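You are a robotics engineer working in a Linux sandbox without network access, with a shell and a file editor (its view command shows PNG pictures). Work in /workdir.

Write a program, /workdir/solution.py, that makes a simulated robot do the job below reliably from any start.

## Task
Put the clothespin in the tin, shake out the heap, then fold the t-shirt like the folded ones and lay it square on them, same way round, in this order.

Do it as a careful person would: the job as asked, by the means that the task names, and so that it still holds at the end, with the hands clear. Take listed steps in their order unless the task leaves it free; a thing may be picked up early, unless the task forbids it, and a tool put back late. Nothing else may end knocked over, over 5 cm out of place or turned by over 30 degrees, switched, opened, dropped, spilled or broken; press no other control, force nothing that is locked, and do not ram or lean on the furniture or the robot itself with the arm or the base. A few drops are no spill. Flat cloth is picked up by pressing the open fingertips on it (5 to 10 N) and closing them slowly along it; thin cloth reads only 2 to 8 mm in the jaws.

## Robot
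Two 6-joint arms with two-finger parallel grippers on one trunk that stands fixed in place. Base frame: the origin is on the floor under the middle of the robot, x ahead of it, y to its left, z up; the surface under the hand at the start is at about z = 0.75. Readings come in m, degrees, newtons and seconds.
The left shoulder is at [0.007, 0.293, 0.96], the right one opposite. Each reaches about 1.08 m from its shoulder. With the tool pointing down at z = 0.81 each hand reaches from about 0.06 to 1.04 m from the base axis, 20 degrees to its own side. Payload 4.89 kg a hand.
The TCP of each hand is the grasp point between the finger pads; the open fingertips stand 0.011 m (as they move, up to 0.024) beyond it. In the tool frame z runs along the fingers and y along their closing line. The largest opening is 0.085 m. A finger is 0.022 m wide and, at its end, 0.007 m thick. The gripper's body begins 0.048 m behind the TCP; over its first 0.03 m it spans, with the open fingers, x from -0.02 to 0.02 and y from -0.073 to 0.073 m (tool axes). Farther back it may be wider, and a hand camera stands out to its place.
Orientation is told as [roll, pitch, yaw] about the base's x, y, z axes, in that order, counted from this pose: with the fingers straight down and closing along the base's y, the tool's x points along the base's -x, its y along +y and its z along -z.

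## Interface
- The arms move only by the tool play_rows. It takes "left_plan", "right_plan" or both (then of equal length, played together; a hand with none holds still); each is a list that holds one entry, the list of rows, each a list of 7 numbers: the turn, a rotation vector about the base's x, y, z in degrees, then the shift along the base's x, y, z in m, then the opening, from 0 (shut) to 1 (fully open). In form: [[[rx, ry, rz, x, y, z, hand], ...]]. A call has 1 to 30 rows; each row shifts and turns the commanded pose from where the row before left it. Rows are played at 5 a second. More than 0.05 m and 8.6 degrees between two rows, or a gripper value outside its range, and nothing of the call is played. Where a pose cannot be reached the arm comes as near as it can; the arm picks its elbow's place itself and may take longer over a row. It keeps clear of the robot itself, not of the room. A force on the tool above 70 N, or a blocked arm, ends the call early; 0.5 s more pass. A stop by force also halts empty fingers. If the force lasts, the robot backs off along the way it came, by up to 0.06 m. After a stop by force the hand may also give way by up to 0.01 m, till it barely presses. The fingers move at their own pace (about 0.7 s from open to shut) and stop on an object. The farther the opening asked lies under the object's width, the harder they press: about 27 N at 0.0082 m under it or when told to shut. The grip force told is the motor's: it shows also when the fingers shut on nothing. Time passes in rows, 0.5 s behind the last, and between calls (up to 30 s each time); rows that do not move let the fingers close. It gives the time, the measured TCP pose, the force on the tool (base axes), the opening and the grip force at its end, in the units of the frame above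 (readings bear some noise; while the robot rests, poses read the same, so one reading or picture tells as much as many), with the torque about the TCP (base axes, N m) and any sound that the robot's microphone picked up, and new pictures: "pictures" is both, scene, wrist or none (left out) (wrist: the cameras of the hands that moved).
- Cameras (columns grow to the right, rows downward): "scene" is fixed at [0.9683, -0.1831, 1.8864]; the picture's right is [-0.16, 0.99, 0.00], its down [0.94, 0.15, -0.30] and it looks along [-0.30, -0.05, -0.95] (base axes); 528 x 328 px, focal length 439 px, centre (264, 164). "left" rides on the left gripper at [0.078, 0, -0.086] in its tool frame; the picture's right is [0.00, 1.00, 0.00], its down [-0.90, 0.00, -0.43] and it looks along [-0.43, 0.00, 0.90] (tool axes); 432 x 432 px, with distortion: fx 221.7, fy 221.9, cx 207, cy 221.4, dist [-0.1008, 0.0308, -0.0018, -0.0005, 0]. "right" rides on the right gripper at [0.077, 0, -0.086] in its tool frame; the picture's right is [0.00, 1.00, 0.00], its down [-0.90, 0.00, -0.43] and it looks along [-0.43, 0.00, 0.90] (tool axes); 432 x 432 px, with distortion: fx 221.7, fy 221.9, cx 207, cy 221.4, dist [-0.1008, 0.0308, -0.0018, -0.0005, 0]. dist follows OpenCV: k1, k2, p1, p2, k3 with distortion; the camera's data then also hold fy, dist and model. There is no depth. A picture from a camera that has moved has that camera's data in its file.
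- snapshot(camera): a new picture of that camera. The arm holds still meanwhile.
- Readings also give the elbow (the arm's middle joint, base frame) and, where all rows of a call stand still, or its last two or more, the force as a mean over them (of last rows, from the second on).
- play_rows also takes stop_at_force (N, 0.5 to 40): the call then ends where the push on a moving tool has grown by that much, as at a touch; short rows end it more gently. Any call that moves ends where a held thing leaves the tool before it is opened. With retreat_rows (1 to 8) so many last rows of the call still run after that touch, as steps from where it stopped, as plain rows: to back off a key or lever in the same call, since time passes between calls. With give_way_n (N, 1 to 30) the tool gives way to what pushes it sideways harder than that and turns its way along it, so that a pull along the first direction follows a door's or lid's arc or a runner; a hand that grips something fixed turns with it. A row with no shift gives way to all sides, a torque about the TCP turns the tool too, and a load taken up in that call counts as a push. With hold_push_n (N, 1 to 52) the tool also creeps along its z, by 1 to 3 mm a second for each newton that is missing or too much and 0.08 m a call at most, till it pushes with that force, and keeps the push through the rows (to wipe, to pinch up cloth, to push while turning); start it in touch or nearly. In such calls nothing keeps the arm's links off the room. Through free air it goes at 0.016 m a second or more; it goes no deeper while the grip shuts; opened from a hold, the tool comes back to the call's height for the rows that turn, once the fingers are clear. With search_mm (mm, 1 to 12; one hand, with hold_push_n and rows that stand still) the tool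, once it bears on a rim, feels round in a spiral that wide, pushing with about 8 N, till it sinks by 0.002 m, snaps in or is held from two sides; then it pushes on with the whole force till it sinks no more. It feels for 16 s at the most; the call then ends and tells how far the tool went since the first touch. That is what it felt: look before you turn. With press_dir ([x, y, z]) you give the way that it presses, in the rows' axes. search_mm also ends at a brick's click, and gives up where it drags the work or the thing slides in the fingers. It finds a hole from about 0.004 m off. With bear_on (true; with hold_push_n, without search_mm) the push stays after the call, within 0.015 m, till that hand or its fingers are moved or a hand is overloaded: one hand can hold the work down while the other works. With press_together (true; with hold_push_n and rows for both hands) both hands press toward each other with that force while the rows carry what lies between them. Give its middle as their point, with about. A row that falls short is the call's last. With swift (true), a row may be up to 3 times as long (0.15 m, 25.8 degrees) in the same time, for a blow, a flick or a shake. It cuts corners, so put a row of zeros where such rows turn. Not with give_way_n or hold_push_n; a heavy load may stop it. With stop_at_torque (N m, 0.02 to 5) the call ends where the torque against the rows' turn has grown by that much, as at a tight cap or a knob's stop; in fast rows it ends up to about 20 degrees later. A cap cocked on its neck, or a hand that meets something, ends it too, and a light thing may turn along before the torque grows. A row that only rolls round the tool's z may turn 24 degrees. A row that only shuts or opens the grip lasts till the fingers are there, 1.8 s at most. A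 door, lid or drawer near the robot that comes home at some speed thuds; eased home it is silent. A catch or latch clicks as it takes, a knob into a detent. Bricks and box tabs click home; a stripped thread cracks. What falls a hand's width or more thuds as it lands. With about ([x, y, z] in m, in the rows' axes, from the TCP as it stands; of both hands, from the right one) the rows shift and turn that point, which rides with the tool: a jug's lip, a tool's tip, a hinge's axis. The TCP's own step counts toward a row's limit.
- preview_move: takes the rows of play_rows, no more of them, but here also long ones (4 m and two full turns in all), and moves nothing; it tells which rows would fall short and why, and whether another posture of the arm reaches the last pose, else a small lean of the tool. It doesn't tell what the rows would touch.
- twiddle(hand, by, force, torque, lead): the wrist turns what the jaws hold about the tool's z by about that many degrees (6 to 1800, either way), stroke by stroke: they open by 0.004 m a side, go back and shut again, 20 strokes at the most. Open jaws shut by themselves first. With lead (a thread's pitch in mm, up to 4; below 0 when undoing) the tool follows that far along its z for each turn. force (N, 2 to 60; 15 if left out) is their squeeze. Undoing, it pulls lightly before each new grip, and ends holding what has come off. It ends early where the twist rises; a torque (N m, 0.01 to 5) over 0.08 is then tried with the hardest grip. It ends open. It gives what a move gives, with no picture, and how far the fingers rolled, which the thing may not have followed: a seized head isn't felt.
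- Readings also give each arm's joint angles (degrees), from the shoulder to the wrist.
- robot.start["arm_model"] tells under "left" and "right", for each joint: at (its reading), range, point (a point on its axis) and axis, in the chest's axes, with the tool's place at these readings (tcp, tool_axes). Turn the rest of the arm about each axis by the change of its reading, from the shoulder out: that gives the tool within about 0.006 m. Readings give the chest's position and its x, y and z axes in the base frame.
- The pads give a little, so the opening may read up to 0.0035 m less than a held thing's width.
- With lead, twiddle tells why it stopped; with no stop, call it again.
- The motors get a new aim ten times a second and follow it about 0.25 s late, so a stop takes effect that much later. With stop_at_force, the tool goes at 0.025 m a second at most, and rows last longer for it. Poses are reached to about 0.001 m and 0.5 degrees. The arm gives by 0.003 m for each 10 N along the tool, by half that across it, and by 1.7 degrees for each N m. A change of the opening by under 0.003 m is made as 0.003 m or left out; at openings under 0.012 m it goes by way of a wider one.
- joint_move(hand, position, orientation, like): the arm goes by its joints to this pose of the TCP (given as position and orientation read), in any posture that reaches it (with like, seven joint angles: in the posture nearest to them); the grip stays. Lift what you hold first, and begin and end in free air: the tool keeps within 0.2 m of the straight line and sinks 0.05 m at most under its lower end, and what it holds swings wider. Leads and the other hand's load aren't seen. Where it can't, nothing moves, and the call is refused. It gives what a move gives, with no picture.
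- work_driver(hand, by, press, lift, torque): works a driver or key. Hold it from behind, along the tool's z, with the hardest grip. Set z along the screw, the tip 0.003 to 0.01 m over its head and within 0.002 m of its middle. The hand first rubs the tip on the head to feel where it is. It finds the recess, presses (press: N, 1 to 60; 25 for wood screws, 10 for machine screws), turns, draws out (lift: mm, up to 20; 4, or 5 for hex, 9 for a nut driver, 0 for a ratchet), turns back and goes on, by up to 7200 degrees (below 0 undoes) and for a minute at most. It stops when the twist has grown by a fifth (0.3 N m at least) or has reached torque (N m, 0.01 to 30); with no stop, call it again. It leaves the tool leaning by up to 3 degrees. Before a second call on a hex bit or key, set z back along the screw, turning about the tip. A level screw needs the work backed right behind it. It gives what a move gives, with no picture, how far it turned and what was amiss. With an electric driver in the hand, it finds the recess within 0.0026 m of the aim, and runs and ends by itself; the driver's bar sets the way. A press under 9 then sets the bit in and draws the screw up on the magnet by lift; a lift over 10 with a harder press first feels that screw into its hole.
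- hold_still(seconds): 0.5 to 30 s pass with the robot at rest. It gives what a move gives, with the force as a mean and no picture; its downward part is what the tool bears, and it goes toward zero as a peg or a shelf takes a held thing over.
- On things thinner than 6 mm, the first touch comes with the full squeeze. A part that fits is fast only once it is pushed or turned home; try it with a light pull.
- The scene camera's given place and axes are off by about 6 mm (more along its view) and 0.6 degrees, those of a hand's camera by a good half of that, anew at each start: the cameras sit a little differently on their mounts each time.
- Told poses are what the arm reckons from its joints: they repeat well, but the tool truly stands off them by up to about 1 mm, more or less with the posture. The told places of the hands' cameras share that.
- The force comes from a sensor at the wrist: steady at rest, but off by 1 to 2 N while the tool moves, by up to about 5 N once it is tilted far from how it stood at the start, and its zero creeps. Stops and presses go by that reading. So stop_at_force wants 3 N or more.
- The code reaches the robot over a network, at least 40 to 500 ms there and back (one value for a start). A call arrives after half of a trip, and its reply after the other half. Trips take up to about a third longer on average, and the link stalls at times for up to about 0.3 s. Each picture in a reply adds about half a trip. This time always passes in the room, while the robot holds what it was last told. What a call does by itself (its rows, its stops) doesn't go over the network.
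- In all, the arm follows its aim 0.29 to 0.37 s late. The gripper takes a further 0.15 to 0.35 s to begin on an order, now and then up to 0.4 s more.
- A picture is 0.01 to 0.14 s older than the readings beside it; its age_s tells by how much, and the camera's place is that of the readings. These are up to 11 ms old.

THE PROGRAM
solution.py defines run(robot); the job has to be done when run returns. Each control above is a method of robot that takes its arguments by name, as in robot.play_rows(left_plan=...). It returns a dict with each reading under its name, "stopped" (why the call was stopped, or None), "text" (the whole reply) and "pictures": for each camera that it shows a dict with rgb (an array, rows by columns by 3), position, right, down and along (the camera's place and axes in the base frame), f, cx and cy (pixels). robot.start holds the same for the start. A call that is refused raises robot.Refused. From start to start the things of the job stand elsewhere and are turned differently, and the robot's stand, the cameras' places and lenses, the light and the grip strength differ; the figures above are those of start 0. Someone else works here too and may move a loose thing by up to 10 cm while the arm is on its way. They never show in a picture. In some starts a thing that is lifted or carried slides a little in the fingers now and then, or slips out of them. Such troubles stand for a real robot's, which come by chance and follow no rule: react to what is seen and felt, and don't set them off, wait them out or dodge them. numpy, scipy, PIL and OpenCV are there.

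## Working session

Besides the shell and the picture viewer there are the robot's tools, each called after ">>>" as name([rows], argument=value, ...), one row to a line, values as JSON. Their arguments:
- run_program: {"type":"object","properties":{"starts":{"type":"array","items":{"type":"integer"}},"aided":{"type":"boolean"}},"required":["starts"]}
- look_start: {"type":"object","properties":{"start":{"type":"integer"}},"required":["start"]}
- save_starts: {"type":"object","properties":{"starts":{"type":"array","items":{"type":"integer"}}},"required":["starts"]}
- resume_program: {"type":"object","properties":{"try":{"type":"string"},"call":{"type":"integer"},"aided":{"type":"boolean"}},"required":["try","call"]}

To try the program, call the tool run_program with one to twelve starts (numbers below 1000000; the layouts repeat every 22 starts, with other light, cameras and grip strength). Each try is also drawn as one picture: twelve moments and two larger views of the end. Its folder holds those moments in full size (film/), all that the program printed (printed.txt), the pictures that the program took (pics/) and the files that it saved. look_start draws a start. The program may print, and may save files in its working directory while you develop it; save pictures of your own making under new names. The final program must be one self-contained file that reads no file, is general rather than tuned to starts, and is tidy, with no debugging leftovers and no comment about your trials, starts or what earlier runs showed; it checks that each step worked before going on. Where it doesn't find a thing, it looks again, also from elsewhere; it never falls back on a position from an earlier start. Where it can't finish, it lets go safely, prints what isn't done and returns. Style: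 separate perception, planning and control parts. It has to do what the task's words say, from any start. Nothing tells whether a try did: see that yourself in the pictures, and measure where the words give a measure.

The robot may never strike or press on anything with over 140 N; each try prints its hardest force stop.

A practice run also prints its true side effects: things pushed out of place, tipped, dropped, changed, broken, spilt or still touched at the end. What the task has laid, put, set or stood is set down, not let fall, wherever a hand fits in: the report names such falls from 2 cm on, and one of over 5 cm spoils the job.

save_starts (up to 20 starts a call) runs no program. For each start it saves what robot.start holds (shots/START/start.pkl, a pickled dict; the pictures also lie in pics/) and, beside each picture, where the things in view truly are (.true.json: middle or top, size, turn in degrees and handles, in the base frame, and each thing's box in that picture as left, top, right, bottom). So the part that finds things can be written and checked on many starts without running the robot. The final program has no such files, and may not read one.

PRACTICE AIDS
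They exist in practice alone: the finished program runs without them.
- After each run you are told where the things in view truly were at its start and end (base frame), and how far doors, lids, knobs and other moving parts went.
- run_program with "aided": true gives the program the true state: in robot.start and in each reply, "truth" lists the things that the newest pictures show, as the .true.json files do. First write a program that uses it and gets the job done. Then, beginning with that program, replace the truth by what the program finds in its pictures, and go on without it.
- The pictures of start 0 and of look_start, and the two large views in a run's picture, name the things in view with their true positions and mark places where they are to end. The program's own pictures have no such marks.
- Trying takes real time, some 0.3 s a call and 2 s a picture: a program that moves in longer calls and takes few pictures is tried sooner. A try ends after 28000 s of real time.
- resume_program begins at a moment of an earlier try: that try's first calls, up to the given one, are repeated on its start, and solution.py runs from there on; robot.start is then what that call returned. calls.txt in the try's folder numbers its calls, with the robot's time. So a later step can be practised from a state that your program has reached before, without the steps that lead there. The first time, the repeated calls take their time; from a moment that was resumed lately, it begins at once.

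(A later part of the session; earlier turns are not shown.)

View /workdir/work/m.png

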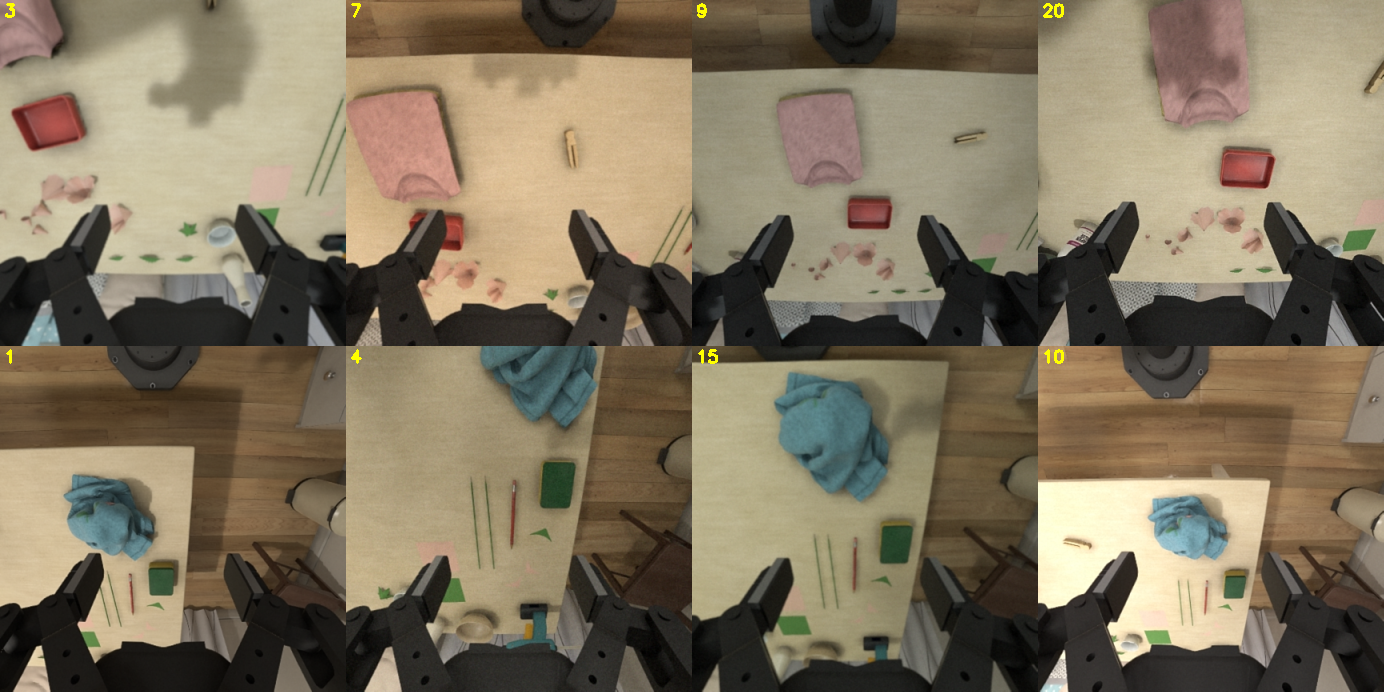

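```bash
cd /workdir; ls; ls work; cat work/lib.py; cat work/geo.py; cat work/kin.py
```

```text
pics
runs
shots
solution.py
start0
work
__pycache__
geo.py
kin.py
last.sh
layouts.py
lib.py
m.png
m1.png
m2.png
montage.py
o.png
o2.png
t1.py
t2.py
t3.py
top.py
import numpy as np, time, os, sys, json
from scipy.spatial.transform import Rotation as Rot
from kin import *
from geo import *
import builtins
def print(*a):
    with open('log.txt','a') as f: builtins.print(*a,file=f)
H=('left','right'); TABLE=0.75
def yawR(y): return rpy(0,0,y)
def rotv(axis,deg): 
    axis=np.asarray(axis,float); return Rot.from_rotvec(axis/np.linalg.norm(axis)*np.radians(deg)).as_matrix()
def lean(R,d,deg):
    "fingers lean toward horizontal direction d"
    return rotv(np.cross([0,0,-1.],[d[0],d[1],0.]),deg)@R
def tip(o): 
    s=(o/2-0.0055)/0.05715; return 0.024-0.05715*(1-np.sqrt(1-s*s))
def start_no():
    import re; m=re.search(r'start(\d+)',os.getcwd()); return int(m.group(1)) if m else -1
class Bot:
    def __init__(s,robot):
        s.r=robot; s.last=robot.start; s.t0=time.time(); s.truth={}
        s.open={h:(0 if robot.start[h+'_finger_force']>5 else min(1,robot.start[h+'_opening']/0.085)) for h in H}
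        s.note(robot.start); s.n=0
    def note(s,r):
        for x in r.get('truth') or []:
            k=x['name']
            if k=='folded t-shirt' and x['centre'][2]<0.77: continue
            s.truth[k]=x
    def shirt(s):
        x=s.truth['blue t-shirt']; print('   SHIRT',x['own_corners'],'neck',x['neck'],'open',x['lies_open'],'top',x['top_z']); return x
    def pos(s,h): return np.array(s.last[h+'_position'])
    def rot(s,h): return rpy(*s.last[h+'_orientation'])
    def play(s,plans,**kw):
        t=time.time()
        s.last=s.r.play_rows(**{h+'_plan':[np.asarray(p,float).tolist()] for h,p in plans.items()},**kw)
        s.note(s.last); s.n+=1
        for h,p in plans.items():
            s.open[h]=float(p[-1][6])
            print('#%d %.1f'%(s.n,s.last['t']),'w%.0f'%(time.time()-t),h[0],len(p),s.last[h+'_position'],s.last[h+'_orientation'],s.last[h+'_force'],s.last[h+'_opening'],s.last['stopped'] or '')
        for l in s.last['text'].split('\n'):
            if ':' not in l[:28] or 'reach' in l:
                if 'allow a turn' not in l: print('      >',l)
        return s.last
    def snap(s,c):
        r=s.r.snapshot(camera=c); s.note(r); s.n+=1; return r['pictures'][c]
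    def path(s,ways,step=0.045,turn=8,pictures='none',**kw):
        "ways: list of {hand:(p,R,o)}, optional 'n' rows"
        hs=[h for h in H if any(h in w for w in ways)]
        cur={h:[s.pos(h),s.rot(h),s.open[h]] for h in hs}; rows={h:[] for h in hs}
        for w in ways:
            n=w.get('n',1); D={}
            for h in hs:
                p,R,o=(list(w.get(h,()))+[None]*3)[:3]
                p=cur[h][0] if p is None else np.array(p,float); R=cur[h][1] if R is None else R; o=cur[h][2] if o is None else o
                d=p-cur[h][0]; v=Rot.from_matrix(R@cur[h][1].T).as_rotvec(degrees=True)
                D[h]=(v,d,cur[h][2],o); cur[h]=[p,R,o]
                n=max(n,int(np.ceil(np.linalg.norm(d)/step-1e-6)),int(np.ceil(np.linalg.norm(v)/turn-1e-6)))
                q,st,_=ik(h,p,R)
                if st>0.815 or abs(q[5])>174: print('   !!',h,p,'stretch %.3f'%st,np.round(q))
            for h,(v,d,o0,o) in D.items():
                rows[h]+=[[*(v/n),*(d/n),o0+(o-o0)*(k+1)/n if w.get('ramp') else o] for k in range(n)]
        n=len(rows[hs[0]])
        if step>0.05 or turn>8.6: kw['swift']=True
        for i in range(0,n,30):
            s.play({h:rows[h][i:i+30] for h in hs},pictures=pictures if i+30>=n else 'none',**kw)
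        return s.last
    def move(s,w,**kw): return s.path([w],**kw)
    def pinch(s,g,o=0.045,press=0.0,pictures='none',z=TABLE,n=6,push=None):
        "g: hand:(xy,R); hands are above already"
        P=lambda h,oo,dz:np.array([g[h][0][0],g[h][0][1],z+dz])-g[h][1][:,2]*tip(oo)
        s.path([{h:(P(h,o,0.02),g[h][1],o/0.085) for h in g},{'n':2,**{h:(P(h,o,-press),g[h][1]) for h in g}}],pictures=pictures)
        if push:
            s.play({h:[[0,0,0,0,0,0,oo/0.085] for oo in np.linspace(o,0,n+1)] for h in g},hold_push_n=push,pictures=pictures)
            return
        ways=[{h:(P(h,oo,-press+0.0006*(k+1)),None,oo/0.085) for h in g} for k,oo in enumerate(np.linspace(o,0,n+1)[1:])]
        s.path(ways,pictures=pictures)
def wrap(a,period=360): return (a+period/2)%period-period/2
def peg_truth(b):
    peg=b.truth['clothespin']; tin=b.truth['peg tin']
    y=wrap(peg['yaw'],180); p=np.array(peg['centre']); t=np.array(tin['top'])
    y2=y+wrap(tin['yaw']-y,180)
    b.path([{'right':([p[0],p[1],0.86],yawR(y),0.5)},{'right':([p[0],p[1],0.777],)}])
    b.move({'right':(None,None,0),'n':3})
    b.path([{'right':([p[0],p[1],0.85],)},{'right':([t[0],t[1],0.85],yawR(y2))},{'right':([t[0],t[1],0.783],)}],pictures='wrist')
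    b.move({'right':(None,None,0.35),'n':2})
    b.move({'right':([t[0],t[1],0.88],)})

def unit(v): v=np.asarray(v,float); return v/np.linalg.norm(v)
def cam_to(d):
    "tool down, camera side toward horizontal direction d"
    return yawR(np.degrees(np.arctan2(d[1],d[0]))-180)
UP=np.array([0,0,1.])
def at_tip(p,R,o=0.0):
    return np.asarray(p,float)-R[:,2]*tip(o)
def edge_pinch(b,g,o=0.04,n=2,pictures='none',z=TABLE,hover=0.06,press=0.0):
    "g: hand:(point of the inner finger's face, outward direction, R)"
    def P(h,oo,dz):
        p,d,R=g[h]; return at_tip(np.array([p[0],p[1],z+dz])+np.asarray(d)*oo/2,R,oo)
    b.move({h:(P(h,o,hover),g[h][2],o/0.085) for h in g},step=0.12,turn=20)
    b.path([{h:(P(h,o,0.015),) for h in g},{'n':2,**{h:(P(h,o,-press),) for h in g}}],pictures=pictures)
    b.path([{h:(P(h,oo,-press+0.002*(k+1)/n),None,oo/0.085) for h in g} for k,oo in enumerate(np.linspace(o,0,n+1)[1:])],pictures=pictures)
def look(b,x,y,h='left',z=1.12):
    o='right' if h=='left' else 'left'; s=1 if h=='left' else -1
    b.move({h:([x,y,z],lean(yawR(0),[1,0],-10),1),o:([0.5,y-s*0.45,1.05],yawR(0),1)},step=0.12,turn=20); b.snap(h); b.shirt()
def aim(cam,target,roll_up=(0,0,1)):
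    "TCP pose whose camera sits at cam and looks at target, the gripper below the camera in the picture"
    al=unit(np.array(target,float)-cam); dn=unit(-np.array(roll_up,float)+al*(al@np.array(roll_up,float))); rt=np.cross(dn,al)
    C=np.array([[0,1,0],[-0.9022,0,-0.4312],[-0.4312,0,0.9022]]).T
    R=np.stack([rt,dn,al],1)@C.T
    return np.array(cam)-R@[0.078,0,-0.086],R
import numpy as np, cv2, json, pickle
def load_pic(png):
    d=json.load(open(png[:-4]+'.json'))
    for k in ('position','right','down','along','dist'):
        if k in d: d[k]=np.array(d[k],float)
    d['rgb']=cv2.imread(png)[:,:,::-1].copy()
    return d
def project(pic,P):
    P=np.asarray(P,float)
    d=P-pic['position']
    z=d@pic['along']; z=np.where(z<1e-3,1e-3,z)
    x=d@pic['right']/z; y=d@pic['down']/z
    if pic.get('dist') is not None:
        k1,k2,p1,p2,k3=pic['dist']; r2=x*x+y*y
        s=1+k1*r2+k2*r2*r2+k3*r2**3
        x,y=x*s+2*p1*x*y+p2*(r2+2*x*x), y*s+p1*(r2+2*y*y)+2*p2*x*y
    return np.stack([pic['cx']+pic['f']*x,pic['cy']+pic.get('fy',pic['f'])*y],-1)
def ortho(pic,c,half,res,z=0.75,hy=None):
    "top view: up = +x, left = +y"
    hy=hy or half
    xs=c[0]+half-np.arange(int(2*half/res))*res
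    ys=c[1]+hy-np.arange(int(2*hy/res))*res
    X,Y=np.meshgrid(xs,ys,indexing='ij')
    uv=project(pic,np.stack([X,Y,np.full_like(X,z)],-1)).astype(np.float32)
    return cv2.remap(pic['rgb'],uv[...,0],uv[...,1],cv2.INTER_CUBIC)
import numpy as np, pickle
from scipy.spatial.transform import Rotation as Rot
R0=np.diag([-1.,1.,-1.])
def rpy(r,p,y): return Rot.from_euler('xyz',[r,p,y],degrees=True).as_matrix()@R0
def fk(m,q):
    R=np.eye(3);t=np.zeros(3);pts=[]
    for i in range(7):
        a=np.array(m['axis'][i]);p=np.array(m['point'][i])
        pts.append(R@p+t+[0,0,.96])
        if not a.any(): continue
        Ri=Rot.from_rotvec(a/np.linalg.norm(a)*np.radians(q[i]-m['at'][i])).as_matrix()
        t=R@(p-Ri@p)+t; R=R@Ri
    return R@np.array(m['tcp'])+t+[0,0,.96],R@np.array(m['tool_axes']).T,np.array(pts)
def ik(side,p,R):
    "analytic; returns joint angles (6), stretch (shoulder-wrist distance), wrist point"
    s=1 if side=='left' else -1
    base=np.array([0.06,0.42*s,0.96]); z=R[:,2]
    W=p-0.2423*z-base
    r=np.hypot(W[0],W[1]); az=np.arctan2(W[1],W[0])+s*np.arcsin(min(1,0.134/r))
    e=np.array([np.cos(az),np.sin(az),0]); n=np.array([-e[1],e[0],0])
    a=np.cross(z,n); a/=np.linalg.norm(a)
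    W4=W-0.0997*a
    u,v=W4@e,W4[2]; d=np.hypot(u,v)
    c=(d*d-0.425**2-0.3922**2)/(2*0.425*0.3922)
    el=np.arccos(np.clip(c,-1,1))
    sh=np.arctan2(u,v)-np.arctan2(0.3922*np.sin(el),0.425+0.3922*np.cos(el))
    j4=sh+el-np.pi/2+np.arctan2(a[2],a@e)+np.pi/2
    j5=np.arccos(np.clip(-s*(z@n),-1,1))
    x=R[:,0]
    j6=s*np.arctan2(np.cross(-a,x)@(-z),-a@x)
    return np.degrees([-s*az,sh,el,j4,j5,j6]),d,W4+base
if __name__=='__main__':
    d=pickle.load(open('shots/0/start.pkl','rb'))
    rng=np.random.default_rng(0)
    for h in('left','right'):
        m=d['arm_model'][h]
        for k in range(4):
            q=np.array(m['at'])+(k>0)*rng.uniform(-30,30,7);q[2]=0
            p,R,_=fk(m,q)
            print(h,np.round(q[[0,1,3,4,5,6]],1),np.round(ik(h,p,R)[0],1))
```

```bash
cd /workdir; cat solution.py; ls runs; cat work/layouts.py; cat work/top.py; cat work/montage.py; cat work/last.sh
```

```text
import sys; sys.path.insert(0,'/workdir/work')
from lib import *
def run(robot):
    b=Bot(robot); print(time.ctime())
    d=np.array([-1.,0,0])
    Rs={'left':lean(yawR(-90),[0,-1],15),'right':lean(yawR(90),[0,1],15)}
    grips={'left':[0.43,-0.045],'right':[0.43,-0.165]}
    b.move({'left':([0.43,0.05,0.92],Rs['left']),'right':([0.43,-0.25,0.92],Rs['right'])},step=0.12,turn=20)
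    edge_pinch(b,{h:(p,d,Rs[h]) for h,p in grips.items()},o=0.04,n=2,z=TABLE+0.003)
    line=0.568; ways=[]
    for a in (30,60,90,120,150,180):
        w={}
        for h,p in grips.items():
            r=abs(p[0]-line); t=np.radians(a)
            q=np.array([line,p[1],TABLE+0.004+0.026*a/180])+d*r*np.cos(t)+UP*0.8*r*np.sin(t)
            Rr=lean(Rs[h],d,25*a/180)
            w[h]=(at_tip(q,Rr),Rr)
        ways.append(w)
    b.path(ways,step=0.035)
    b.path([{h:(b.pos(h)-d*0.008+UP*0.004,None,0.35) for h in grips}|{'n':3},{h:(b.pos(h)-d*0.03+UP*0.04,) for h in grips},{h:(b.pos(h)+UP*0.08,) for h in grips}])
    look(b,0.66,-0.1,z=1.03)
    R=yawR(-90)
    b.move({'left':([0.45,0.3,1.0],yawR(-90)),'right':([0.55,-0.2,0.95],R)},step=0.12,turn=20)
    edge_pinch(b,{'right':([0.605,-0.103],d,R)},o=0.06,n=2,z=TABLE+0.002,hover=0.08)
    b.path([{'right':([0.62,-0.103,0.83],)},{'right':([0.67,-0.103,0.90],)},{'right':([0.73,-0.103,1.02],)}],step=0.03); b.shirt()
    c=np.array([0.552,-0.513,0]); a=7; u=rotv(UP,a)@[1,0,0]; R=yawR(90+a)
    b.path([{'right':([0.7,-0.3,1.06],yawR(0))},{'right':(c+u*0.14+UP*1.05,R)}],pictures='both')
    W=lambda s,z,t:{'right':(at_tip(c+u*s+UP*z,lean(R,u,t)),lean(R,u,t))}
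    b.path([W(0.145,0.995,0),W(0.06,0.935,10),W(-0.03,0.85,20),W(-0.082,0.812,30)],step=0.025,pictures='both')
    b.path([{'right':(b.pos('right')-u*0.01+UP*0.006,None,0.55),'n':3},{'right':(b.pos('right')-u*0.02+UP*0.04,)},{'right':(b.pos('right')+UP*0.12,)}])
    b.move({'right':([0.6,-0.513,1.03],lean(yawR(0),[1,0],-10),1)},step=0.12,turn=20,pictures='both'); b.shirt()
    p,Rl=aim(np.array([0.45,-0.27,0.92]),[0.55,-0.513,0.74])
    b.path([{'right':([0.55,-0.35,1.05],)},{'right':(p,Rl)}],step=0.12,turn=20,pictures='wrist')
    print(time.ctime())
003_start5
004_start0
005_start19
005_start21
005_start6
005_start8
006_start8
007_start8
008_start8
009_start8
011_start8
import json,numpy as np
def truth(s):
    th={}
    for st in (s,s+22,s+44):
      for c in ['left','right','scene']:
        try: t=json.load(open(f'/workdir/shots/{st}/pics/000_{c}.true.json'))['things']
        except FileNotFoundError: continue
        for x in t:
            k=x['name']
            if k=='folded t-shirt' and x['centre'][2]<0.77: k='low'
            th.setdefault(k,x)
    if s==3: th.setdefault('folded t-shirt',dict(centre=[0.35,-0.34,0.78],yaw=-88))
    th['s']=s
    return th
def edges(th):
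    if 'sponge' in th: c=th['sponge']['centre']; return c[0]-0.33,c[1]+0.055
    c=th['blue t-shirt']['centre']; return round((c[0]-0.125-0.04)/0.05)*0.05+0.04, round((c[1]+0.13)/0.05)*0.05+0.005
"top.py out cx cy half res png..."
import sys; sys.path.insert(0,'/workdir/work')
from geo import *; from montage import montage
def blue_centre(p):
    im=ortho(p,[0.65,0],0.5,0.005,0.755,0.9).astype(float)
    m=((im[...,2]>im[...,0]*1.25)&(im[...,1]>im[...,0]*1.2)&(im[...,2]<im[...,1]*1.18)&(im[...,2]>50)).astype(np.uint8)
    n,l,st,c=cv2.connectedComponentsWithStats(m)
    if n<2: return [0.65,0]
    k=1+np.argmax(st[1:,4]); x,y,w,h=st[k,:4]
    return [1.15-(y+h/2)*0.005,0.9-(x+w/2)*0.005]
if __name__=='__main__':
    cols=int(sys.argv[1]); half=float(sys.argv[2]); res=float(sys.argv[3])
    ims=[];lab=[]
    for f in sys.argv[4:]:
        p=load_pic(f); c=np.round(blue_centre(p),2)
        im=ortho(p,c,half,res,0.755)[:,:,::-1].copy()
        for k in np.arange(-1,1.5,0.1):
            r=int((c[0]+half-k)/res); q=int((c[1]+half-k)/res)
            if 0<r<len(im): cv2.line(im,(0,r),(8,r),(0,0,255)); cv2.putText(im,'%.1f'%k,(8,r+4),0,0.35,(0,0,255))
            if 0<q<len(im): cv2.line(im,(q,len(im)-8),(q,len(im)),(0,0,255)); cv2.putText(im,'%.1f'%k,(q-10,len(im)-10),0,0.35,(0,0,255))
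        ims.append(im); lab.append(f.split('/')[-3][4:]+' '+f.split('/')[-1][:-4])
    cv2.imwrite('/workdir/work/o.png',montage(ims,cols,1,lab))
import cv2,sys,numpy as np
def montage(ims,cols,scale=1.0,labels=None):
    ims=[cv2.resize(i,None,fx=scale,fy=scale,interpolation=cv2.INTER_AREA if scale<1 else cv2.INTER_CUBIC) for i in ims]
    h=max(i.shape[0] for i in ims);w=max(i.shape[1] for i in ims)
    rows=(len(ims)+cols-1)//cols
    out=np.zeros((rows*h,cols*w,3),np.uint8)
    for k,i in enumerate(ims):
        r,c=divmod(k,cols); out[r*h:r*h+i.shape[0],c*w:c*w+i.shape[1]]=i
        if labels: cv2.putText(out,str(labels[k]),(c*w+4,r*h+16),cv2.FONT_HERSHEY_SIMPLEX,0.55,(0,255,255),2)
    return out
if __name__=='__main__':
    out,cols,scale=sys.argv[1],int(sys.argv[2]),float(sys.argv[3])
    fs=sys.argv[4:]
    cv2.imwrite(out,montage([cv2.imread(f) for f in fs],cols,scale,[f.split('/')[-1][:-4] if 'shots' not in f else f.split('/')[1] for f in fs]))
cd /workdir; date; d=$(ls -d runs/* | tail -1); echo $d; cat $d/log.txt | cut -c1-170; cat $d/printed.txt | tail; ls $d/pics/*.png | xargs -n1 basename | tr '\n' ' '
```

```bash
cd /workdir; ls runs/*/pics/*.png | tr '\n' ' '; echo; for d in 005_start8 006_start8 007_start8 008_start8 009_start8; do echo == $d; cut -c1-190 runs/$d/log.txt; done
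```

```text
runs/003_start5/pics/000_left.png runs/003_start5/pics/000_right.png runs/003_start5/pics/000_scene.png runs/004_start0/pics/000_left.png runs/004_start0/pics/000_right.png runs/004_start0/pics/000_scene.png runs/004_start0/pics/001_left.png runs/004_start0/pics/002_left.png runs/004_start0/pics/003_left.png runs/004_start0/pics/005_left.png runs/004_start0/pics/005_scene.png runs/004_start0/pics/006_left.png runs/004_start0/pics/006_right.png runs/004_start0/pics/006_scene.png runs/004_start0/pics/007_left.png runs/004_start0/pics/007_scene.png runs/004_start0/pics/009_right.png runs/005_start19/pics/000_left.png runs/005_start19/pics/000_right.png runs/005_start19/pics/000_scene.png runs/005_start19/pics/003_right.png runs/005_start19/pics/007_left.png runs/005_start19/pics/007_right.png runs/005_start19/pics/010_left.png runs/005_start19/pics/010_right.png runs/005_start19/pics/011_left.png runs/005_start19/pics/011_right.png runs/005_start19/pics/013_left.png runs/005_start19/pics/013_right.png runs/005_start19/pics/013_scene.png runs/005_start19/pics/016_left.png runs/005_start19/pics/016_right.png runs/005_start19/pics/016_scene.png runs/005_start19/pics/017_left.png runs/005_start19/pics/017_right.png runs/005_start19/pics/017_scene.png runs/005_start19/pics/018_left.png runs/005_start19/pics/018_right.png runs/005_start19/pics/018_scene.png runs/005_start19/pics/020_left.png runs/005_start19/pics/020_right.png runs/005_start19/pics/020_scene.png runs/005_start21/pics/000_left.png runs/005_start21/pics/000_right.png runs/005_start21/pics/000_scene.png runs/005_start21/pics/003_right.png runs/005_start21/pics/007_left.png runs/005_start21/pics/007_right.png runs/005_start21/pics/010_left.png runs/005_start21/pics/010_right.png runs/005_start21/pics/011_left.png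 runs/005_start21/pics/011_right.png runs/005_start21/pics/013_left.png runs/005_start21/pics/013_right.png runs/005_start21/pics/013_scene.png runs/005_start21/pics/015_left.png runs/005_start21/pics/015_right.png runs/005_start21/pics/015_scene.png runs/005_start21/pics/016_left.png runs/005_start21/pics/016_right.png runs/005_start21/pics/016_scene.png runs/005_start21/pics/017_left.png runs/005_start21/pics/017_right.png runs/005_start21/pics/017_scene.png runs/005_start21/pics/019_left.png runs/005_start21/pics/019_right.png runs/005_start21/pics/019_scene.png runs/005_start6/pics/000_left.png runs/005_start6/pics/000_right.png runs/005_start6/pics/000_scene.png runs/005_start6/pics/004_right.png runs/005_start6/pics/008_left.png runs/005_start6/pics/008_right.png runs/005_start6/pics/011_left.png runs/005_start6/pics/011_right.png runs/005_start6/pics/012_left.png runs/005_start6/pics/012_right.png runs/005_start6/pics/014_left.png runs/005_start6/pics/014_right.png runs/005_start6/pics/014_scene.png runs/005_start6/pics/017_left.png runs/005_start6/pics/017_right.png runs/005_start6/pics/017_scene.png runs/005_start6/pics/018_left.png runs/005_start6/pics/018_right.png runs/005_start6/pics/018_scene.png runs/005_start6/pics/019_left.png runs/005_start6/pics/019_right.png runs/005_start6/pics/019_scene.png runs/005_start6/pics/021_left.png runs/005_start6/pics/021_right.png runs/005_start6/pics/021_scene.png runs/005_start8/pics/000_left.png runs/005_start8/pics/000_right.png runs/005_start8/pics/000_scene.png runs/005_start8/pics/003_right.png runs/005_start8/pics/007_left.png runs/005_start8/pics/007_right.png runs/005_start8/pics/010_left.png runs/005_start8/pics/010_right.png runs/005_start8/pics/011_left.png runs/005_start8/pics/011_right.png runs/005_start8/pics/013_left.png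 runs/005_start8/pics/013_right.png runs/005_start8/pics/013_scene.png runs/005_start8/pics/016_left.png runs/005_start8/pics/016_right.png runs/005_start8/pics/016_scene.png runs/005_start8/pics/017_left.png runs/005_start8/pics/017_right.png runs/005_start8/pics/017_scene.png runs/005_start8/pics/018_left.png runs/005_start8/pics/018_right.png runs/005_start8/pics/018_scene.png runs/005_start8/pics/020_left.png runs/005_start8/pics/020_right.png runs/005_start8/pics/020_scene.png runs/006_start8/pics/023_left.png runs/006_start8/pics/023_right.png runs/006_start8/pics/023_scene.png runs/006_start8/pics/024_left.png runs/006_start8/pics/024_right.png runs/006_start8/pics/025_left.png runs/006_start8/pics/025_right.png runs/006_start8/pics/026_left.png runs/006_start8/pics/026_right.png runs/006_start8/pics/028_left.png runs/006_start8/pics/028_right.png runs/006_start8/pics/028_scene.png runs/006_start8/pics/029_left.png runs/006_start8/pics/029_right.png runs/006_start8/pics/029_scene.png runs/006_start8/pics/030_left.png runs/006_start8/pics/030_right.png runs/006_start8/pics/030_scene.png runs/006_start8/pics/032_left.png runs/006_start8/pics/032_right.png runs/006_start8/pics/032_scene.png runs/007_start8/pics/037_left.png runs/007_start8/pics/037_right.png runs/007_start8/pics/037_scene.png runs/007_start8/pics/040_left.png runs/007_start8/pics/040_right.png runs/007_start8/pics/042_left.png runs/007_start8/pics/042_right.png runs/007_start8/pics/043_left.png runs/007_start8/pics/043_right.png runs/007_start8/pics/047_left.png runs/007_start8/pics/051_left.png runs/007_start8/pics/051_right.png runs/007_start8/pics/052_left.png runs/007_start8/pics/052_right.png runs/007_start8/pics/054_left.png runs/007_start8/pics/054_right.png runs/007_start8/pics/058_left.png runs/008_start8/pics/060_left.png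 runs/008_start8/pics/064_left.png runs/008_start8/pics/064_right.png runs/008_start8/pics/065_left.png runs/008_start8/pics/065_right.png runs/008_start8/pics/066_left.png runs/008_start8/pics/066_right.png runs/008_start8/pics/070_left.png runs/009_start8/pics/072_left.png runs/009_start8/pics/075_right.png runs/009_start8/pics/077_right.png runs/009_start8/pics/079_left.png runs/009_start8/pics/082_left.png runs/009_start8/pics/083_right.png runs/009_start8/pics/083_scene.png runs/009_start8/pics/084_right.png runs/009_start8/pics/084_scene.png runs/009_start8/pics/086_right.png runs/009_start8/pics/086_scene.png runs/011_start8/pics/061_left.png runs/011_start8/pics/071_left.png runs/011_start8/pics/078_right.png runs/011_start8/pics/078_scene.png runs/011_start8/pics/079_right.png runs/011_start8/pics/079_scene.png runs/011_start8/pics/081_right.png runs/011_start8/pics/081_scene.png runs/011_start8/pics/082_right.png 
== 005_start8
== 006_start8
Fri Dec 25 15:42:57 2026
#1 49.7 w3 l 5 [0.6387, 0.0666, 0.8506] [-0.1, 0.0, -93.6] [0.3, 0.5, 0.1] 0.0473 
#1 49.7 w3 r 5 [0.6219, -0.2213, 0.8507] [0.3, 0.0, 86.9] [-0.3, 0.1, 0.2] 0.0473 
#2 51.5 w5 l 4 [0.6399, 0.0653, 0.7736] [0.2, 0.0, -93.1] [0.2, 1.3, 6.4] 0.0443 
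#2 51.5 w5 r 4 [0.6232, -0.222, 0.7738] [-0.1, -0.1, 86.9] [-0.3, 0.1, 5.6] 0.0443 
#3 59.5 w43 l 6 [0.6393, 0.0653, 0.7769] [0.0, 0.3, -93.1] [0.1, 0.4, 2.7] 0.0061 
#3 59.5 w43 r 6 [0.6231, -0.2224, 0.7764] [-0.1, -0.1, 86.8] [0.8, 0.4, 3.8] 0.0067 
#4 62.4 w21 l 11 [0.7504, 0.0446, 1.2186] [29.9, -0.2, -90.2] [-1.2, -0.2, -0.6] 0.0036 
#4 62.4 w21 r 11 [0.7494, -0.2444, 1.2187] [-29.8, 0.3, 89.6] [0.3, 0.7, -0.3] 0.0036 
   SHIRT [[0.761, -0.257, 1.196], [0.76, 0.055, 1.2], [0.756, 0.093, 0.875], [0.776, -0.286, 0.895]] neck [0.771, -0.1, 0.812] open 0.16 top 1.216
#5 65.4 w18 l 11 [0.7496, 0.0443, 1.2198] [29.8, 0.2, -89.8] [-1.8, -0.4, -0.8] 0.0036 
#5 65.4 w18 r 11 [0.7505, -0.2441, 1.2203] [-30.3, -0.2, 90.1] [0.1, 0.8, 0.2] 0.0036 
   SHIRT [[0.762, -0.256, 1.198], [0.759, 0.055, 1.201], [0.734, 0.074, 0.874], [0.759, -0.286, 0.897]] neck [0.759, -0.104, 0.812] open 0.15 top 1.218
#6 69.6 w23 l 17 [0.4199, 0.0448, 0.7832] [0.2, 0.0, -90.1] [0.6, 0.0, 0.3] 0.0036 
#6 69.6 w23 r 17 [0.4196, -0.2449, 0.783] [0.0, -0.1, 90.1] [0.7, -0.1, 0.5] 0.0036 
#7 72.5 w8 l 6 [0.4198, 0.0445, 0.8834] [0.2, 0.0, -90.1] [0.1, 0.1, 0.2] 0.0424 
#7 72.5 w8 r 6 [0.4206, -0.2445, 0.8819] [0.1, -0.1, 90.1] [-0.4, -0.1, -0.1] 0.0428 
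#8 74.5 w2 l 6 [0.6001, -0.0205, 1.1494] [0.1, 19.7, 0.0] [0.9, 0.7, -0.4] 0.0853 
#8 74.5 w2 r 6 [0.4991, -0.5498, 1.1004] [0.1, -0.1, 0.0] [0.0, -0.1, 0.0] 0.0848 
   SHIRT [[0.409, -0.257, 0.752], [0.394, 0.054, 0.756], [0.702, 0.116, 0.752], [0.71, -0.306, 0.754]] neck [0.797, -0.096, 0.753] open 0.89 top 0.779
Fri Dec 25 15:45:00 2026
== 007_start8
Fri Dec 25 15:48:22 2026
#1 77.2 w1 l 5 [0.7, 0.1505, 0.95] [-0.2, 0.1, 0.0] [0.5, 0.2, -0.2] 0.0853 
#1 77.2 w1 r 5 [0.4203, -0.101, 0.9512] [0.1, 0.1, 0.0] [0.0, -0.1, 0.1] 0.0848 
#2 78.8 w1 l 2 [0.6997, 0.1001, 0.8323] [0.1, -0.1, 0.1] [-0.7, 0.7, -0.3] 0.0403 
#2 78.8 w1 r 2 [0.4248, 0.0505, 0.8314] [-0.1, 0.0, -0.1] [0.3, -0.3, 0.5] 0.0399 
#3 80.4 w5 l 4 [0.7006, 0.0993, 0.7756] [-0.2, -0.1, 0.0] [-1.4, 0.1, 8.1] 0.0412 
#3 80.4 w5 r 4 [0.4252, 0.0496, 0.7745] [-0.2, -0.1, -0.2] [-0.5, 0.0, 5.6] 0.0403 
#4 83.5 w15 l 4 [0.7003, 0.0796, 0.7774] [-0.2, -0.3, 0.0] [-0.3, -0.6, 10.7] 0.0036 
#4 83.5 w15 r 4 [0.4256, 0.0319, 0.7762] [0.0, -0.4, -0.2] [0.1, 2.1, 6.8] 0.0027 
   !! left [ 0.7        -0.11761368  0.78344235] stretch 0.832 [ 38.  86.   0.  62. 117.  44.]
#5 87.5 w23 l 12 [0.698, -0.1082, 0.7965] [32.1, 0.2, 0.2] [-0.8, 0.2, 1.3] 0.0036 
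#5 87.5 w23 r 12 [0.4238, -0.0687, 0.7805] [34.7, 0.1, 0.4] [-0.8, 0.8, 0.6] 0.0027 
      > left hand out of reach, approached as far as the arm can: row 12 (row 12: joint 3 at its end (1 is at the shoulder); short by 0.02 m and 3.0 degrees)
   !! left [ 0.698  -0.1162  0.8005] stretch 0.824 [ 38.  84.   0.  63. 115.  43.]
   !! left [ 0.698  -0.1382  0.8365] stretch 0.844 [ 39.  82.   0.  60. 114.  44.]
   !! left [ 0.698  -0.1082  0.8965] stretch 0.833 [ 37.  78.   0.  57. 115.  42.]
#6 88.9 w5 l 6 [0.6963, -0.1118, 0.7986] [31.9, -0.1, 0.1] [-0.1, -0.7, 0.6] 0.0256 
#6 88.9 w5 r 6 [0.4242, -0.0764, 0.7843] [34.7, 0.1, 0.4] [-0.9, 1.3, 0.3] 0.0256 
      > left hand out of reach, approached as far as the arm can: row 3 (row 3: joint 3 at its end (1 is at the shoulder); short by 0.005 m and 0.0 degrees)
#7 90.9 w6 l 5 [0.6189, -0.1003, 1.1204] [0.0, 9.8, -0.1] [0.0, 0.5, -0.2] 0.0848 
#7 90.9 w6 r 5 [0.4995, -0.5503, 1.0502] [0.6, 0.0, -0.2] [0.0, 0.1, 0.2] 0.0853 
   SHIRT [[0.409, -0.256, 0.752], [0.387, -0.066, 0.77], [0.694, -0.112, 0.765], [0.709, -0.306, 0.755]] neck [0.799, -0.098, 0.753] open 0.69 top 0.79
#9 93.3 w1 l 3 [0.421, -0.1009, 0.9494] [-0.1, -0.1, 0.0] [0.1, 0.2, 0.9] 0.0848 
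#9 93.3 w1 r 3 [0.7005, -0.3506, 0.9502] [-0.2, 0.2, -0.2] [-0.2, 0.0, 0.3] 0.0853 
#10 95.8 w2 l 2 [0.4252, -0.2549, 0.8321] [0.0, 0.0, 0.0] [-0.6, 0.1, 0.2] 0.0403 
#10 95.8 w2 r 2 [0.6798, -0.2992, 0.832] [-0.2, 0.0, 0.3] [-0.1, 0.0, 0.2] 0.0397 
#11 97.1 w4 l 3 [0.425, -0.2542, 0.7746] [0.2, 0.1, 0.0] [-0.1, 0.7, 4.5] 0.0407 
#11 97.1 w4 r 3 [0.6808, -0.2999, 0.7747] [0.0, -0.1, 0.4] [-0.8, -0.1, 5.7] 0.0399 
#12 98.7 w8 l 1 [0.4246, -0.2358, 0.7764] [0.2, 0.0, 0.0] [-0.3, 0.7, 6.8] 0.0032 
#12 98.7 w8 r 1 [0.6796, -0.2796, 0.7763] [0.0, -0.4, 0.4] [0.2, 1.5, 7.6] 0.0048 
#13 101.9 w17 l 12 [0.425, -0.1481, 0.7846] [0.2, 0.0, 0.0] [-0.5, 0.9, 0.5] 0.0027 
#13 101.9 w17 r 12 [0.6799, -0.1044, 0.7851] [-0.2, 0.0, -0.1] [-0.2, -0.4, 2.3] 0.004 
#14 103.9 w8 l 6 [0.4252, -0.1484, 0.8846] [-0.2, 0.3, 0.0] [-0.7, 0.7, -0.3] 0.026 
#14 103.9 w8 r 6 [0.6794, -0.1052, 0.8846] [-0.2, 0.2, -0.1] [0.0, -0.4, 0.2] 0.0252 
#15 105.8 w1 l 5 [0.6198, -0.0995, 1.1204] [0.2, 10.0, 0.1] [-0.4, 0.1, 0.4] 0.0853 
#15 105.8 w1 r 5 [0.5006, -0.5492, 1.0499] [-0.1, 0.1, 0.0] [0.0, 0.2, 0.5] 0.0853 
   SHIRT [[0.395, -0.152, 0.776], [0.387, -0.066, 0.77], [0.694, -0.115, 0.76], [0.714, -0.084, 0.782]] neck [0.799, -0.098, 0.753] open 0.49 top 0.79
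Fri Dec 25 15:50:02 2026
== 008_start8
Fri Dec 25 15:53:24 2026
#1 107.9 w1 l 5 [0.7609, 0.0495, 0.9202] [-0.1, -15.3, -90.3] [-0.3, 1.3, -0.6] 0.0853 
#1 107.9 w1 r 5 [0.7491, -0.2509, 0.9197] [0.2, -14.9, 90.0] [-0.3, -0.1, 0.5] 0.0853 
#2 109.6 w1 l 2 [0.7827, -0.0342, 0.8317] [-0.3, -14.9, -89.7] [-0.2, 0.2, -0.2] 0.0451 
#2 109.6 w1 r 2 [0.7679, -0.1753, 0.8327] [-0.1, -15.1, 90.1] [0.0, 0.2, 0.4] 0.0451 
#3 111.0 w6 l 4 [0.7825, -0.0345, 0.7771] [-0.3, -14.9, -89.7] [-0.5, 1.1, 6.4] 0.0456 
#3 111.0 w6 r 4 [0.7685, -0.1749, 0.7776] [0.1, -15.1, 90.0] [-1.7, 0.6, 11.2] 0.0464 
#4 113.0 w12 l 2 [0.7597, -0.0335, 0.7795] [0.2, -15.1, -89.7] [-2.3, 1.7, 12.2] 0.0053 
#4 113.0 w12 r 2 [0.7452, -0.1764, 0.7798] [-0.3, -15.0, 90.0] [-1.0, -0.5, 16.1] 0.0057 
#5 117.5 w30 l 18 [0.3983, -0.0337, 0.7898] [30.4, -12.7, -97.2] [-0.7, 0.2, 0.6] 0.0048 
#5 117.5 w30 r 18 [0.4127, -0.1761, 0.7892] [-30.6, -12.9, 97.7] [0.0, 0.6, 2.6] 0.0053 
#6 119.4 w10 l 6 [0.3989, -0.0336, 0.8897] [30.7, -12.5, -97.3] [-1.6, 0.7, -0.5] 0.0296 
#6 119.4 w10 r 6 [0.4124, -0.1757, 0.8881] [-30.5, -13.0, 97.7] [-0.3, 0.8, 0.4] 0.03 
#7 121.9 w5 l 6 [0.549, -0.101, 1.0297] [-0.1, 9.6, 0.0] [0.8, 0.0, -0.2] 0.0853 
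#7 121.9 w5 r 6 [0.5003, -0.5505, 1.0505] [-0.3, 0.0, -0.1] [-0.1, 0.1, 0.4] 0.0853 
   SHIRT [[0.386, -0.142, 0.774], [0.383, -0.063, 0.761], [0.462, -0.113, 0.772], [0.454, -0.145, 0.761]] neck [0.38, -0.097, 0.785] open 0.26 top 0.799
Fri Dec 25 15:54:31 2026
== 009_start8
Fri Dec 25 15:56:56 2026
#1 124.6 w2 l 5 [0.4506, 0.2998, 0.9998] [-0.1, 0.1, -89.9] [0.2, 0.3, 0.0] 0.0853 
#1 124.6 w2 r 5 [0.5505, -0.2009, 0.9508] [-0.2, 0.0, -90.0] [0.1, 0.2, 0.3] 0.0853 
#2 125.7 w1 r 2 [0.5646, -0.103, 0.8498] [0.3, -0.4, -90.0] [0.1, 0.0, 0.5] 0.0605 
#3 127.3 w6 r 4 [0.5655, -0.1028, 0.7726] [0.2, -0.1, -90.0] [-0.3, -0.3, 5.6] 0.0609 
#4 129.6 w13 r 3 [0.5357, -0.1026, 0.7782] [0.4, 0.0, -90.0] [1.3, -0.2, 6.9] 0.0048 
(array([   6.06919055,   64.69474239,  149.48640435,  306.91687727,
         44.76460441, -178.05688303]), np.float64(0.21735842219551954), array([0.20878979, 0.26942456, 0.81720883]))
#5 132.2 w15 r 5 [0.4687, -0.1027, 0.8971] [0.2, -0.1, -90.0] [0.1, -0.1, -0.5] 0.0048 
   !! left [0.35532825 0.08083969 0.92493826] stretch 0.217 [   6.   65.  149.  307.   45. -178.]
#6 134.9 w14 l 8 [0.3933, 0.1695, 0.9551] [50.4, 47.2, -136.8] [-1.8, -0.6, -1.3] 0.0853 
      > left hand out of reach, approached as far as the arm can: row 5 (row 5: the arm would meet the robot's body; short by 0.006 m and 4.0 degrees)
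#7 136.8 w10 r 6 [0.4406, -0.1031, 1.0604] [0.1, -0.1, -90.0] [0.1, 0.2, -0.7] 0.0048 
   SHIRT [[0.422, -0.116, 0.866], [0.415, -0.072, 0.872], [0.415, -0.106, 0.955], [0.434, -0.133, 0.94]] neck [0.408, -0.086, 0.862] open 0.11 top 1.062
#9 142.6 w34 r 25 [0.6901, -0.4969, 1.0413] [0.1, 0.3, 97.1] [0.3, 0.2, -0.3] 0.0044 
#10 146.3 w26 r 15 [0.4635, -0.5232, 0.8311] [-34.9, -0.2, 97.1] [0.8, 0.9, 0.3] 0.0044 
#11 148.1 w9 r 8 [0.4281, -0.527, 0.8587] [-34.9, -0.3, 97.1] [0.3, 1.3, -0.7] 0.0464 
      > right hand out of reach, approached as far as the arm can: row 5 (row 5: the arm would meet the robot's body; short by 0.02 m and 0.0 degrees)
#12 150.9 w3 r 6 [0.5997, -0.5136, 1.0292] [-0.1, 9.9, 0.1] [0.0, -0.1, -0.1] 0.0853 
   SHIRT [[0.646, -0.476, 0.802], [0.642, -0.528, 0.812], [0.566, -0.505, 0.821], [0.573, -0.472, 0.803]] neck [0.656, -0.515, 0.805] open 0.25 top 0.833
Fri Dec 25 15:59:10 2026cut: runs/005_start8/log.txt: No such file or directory
```

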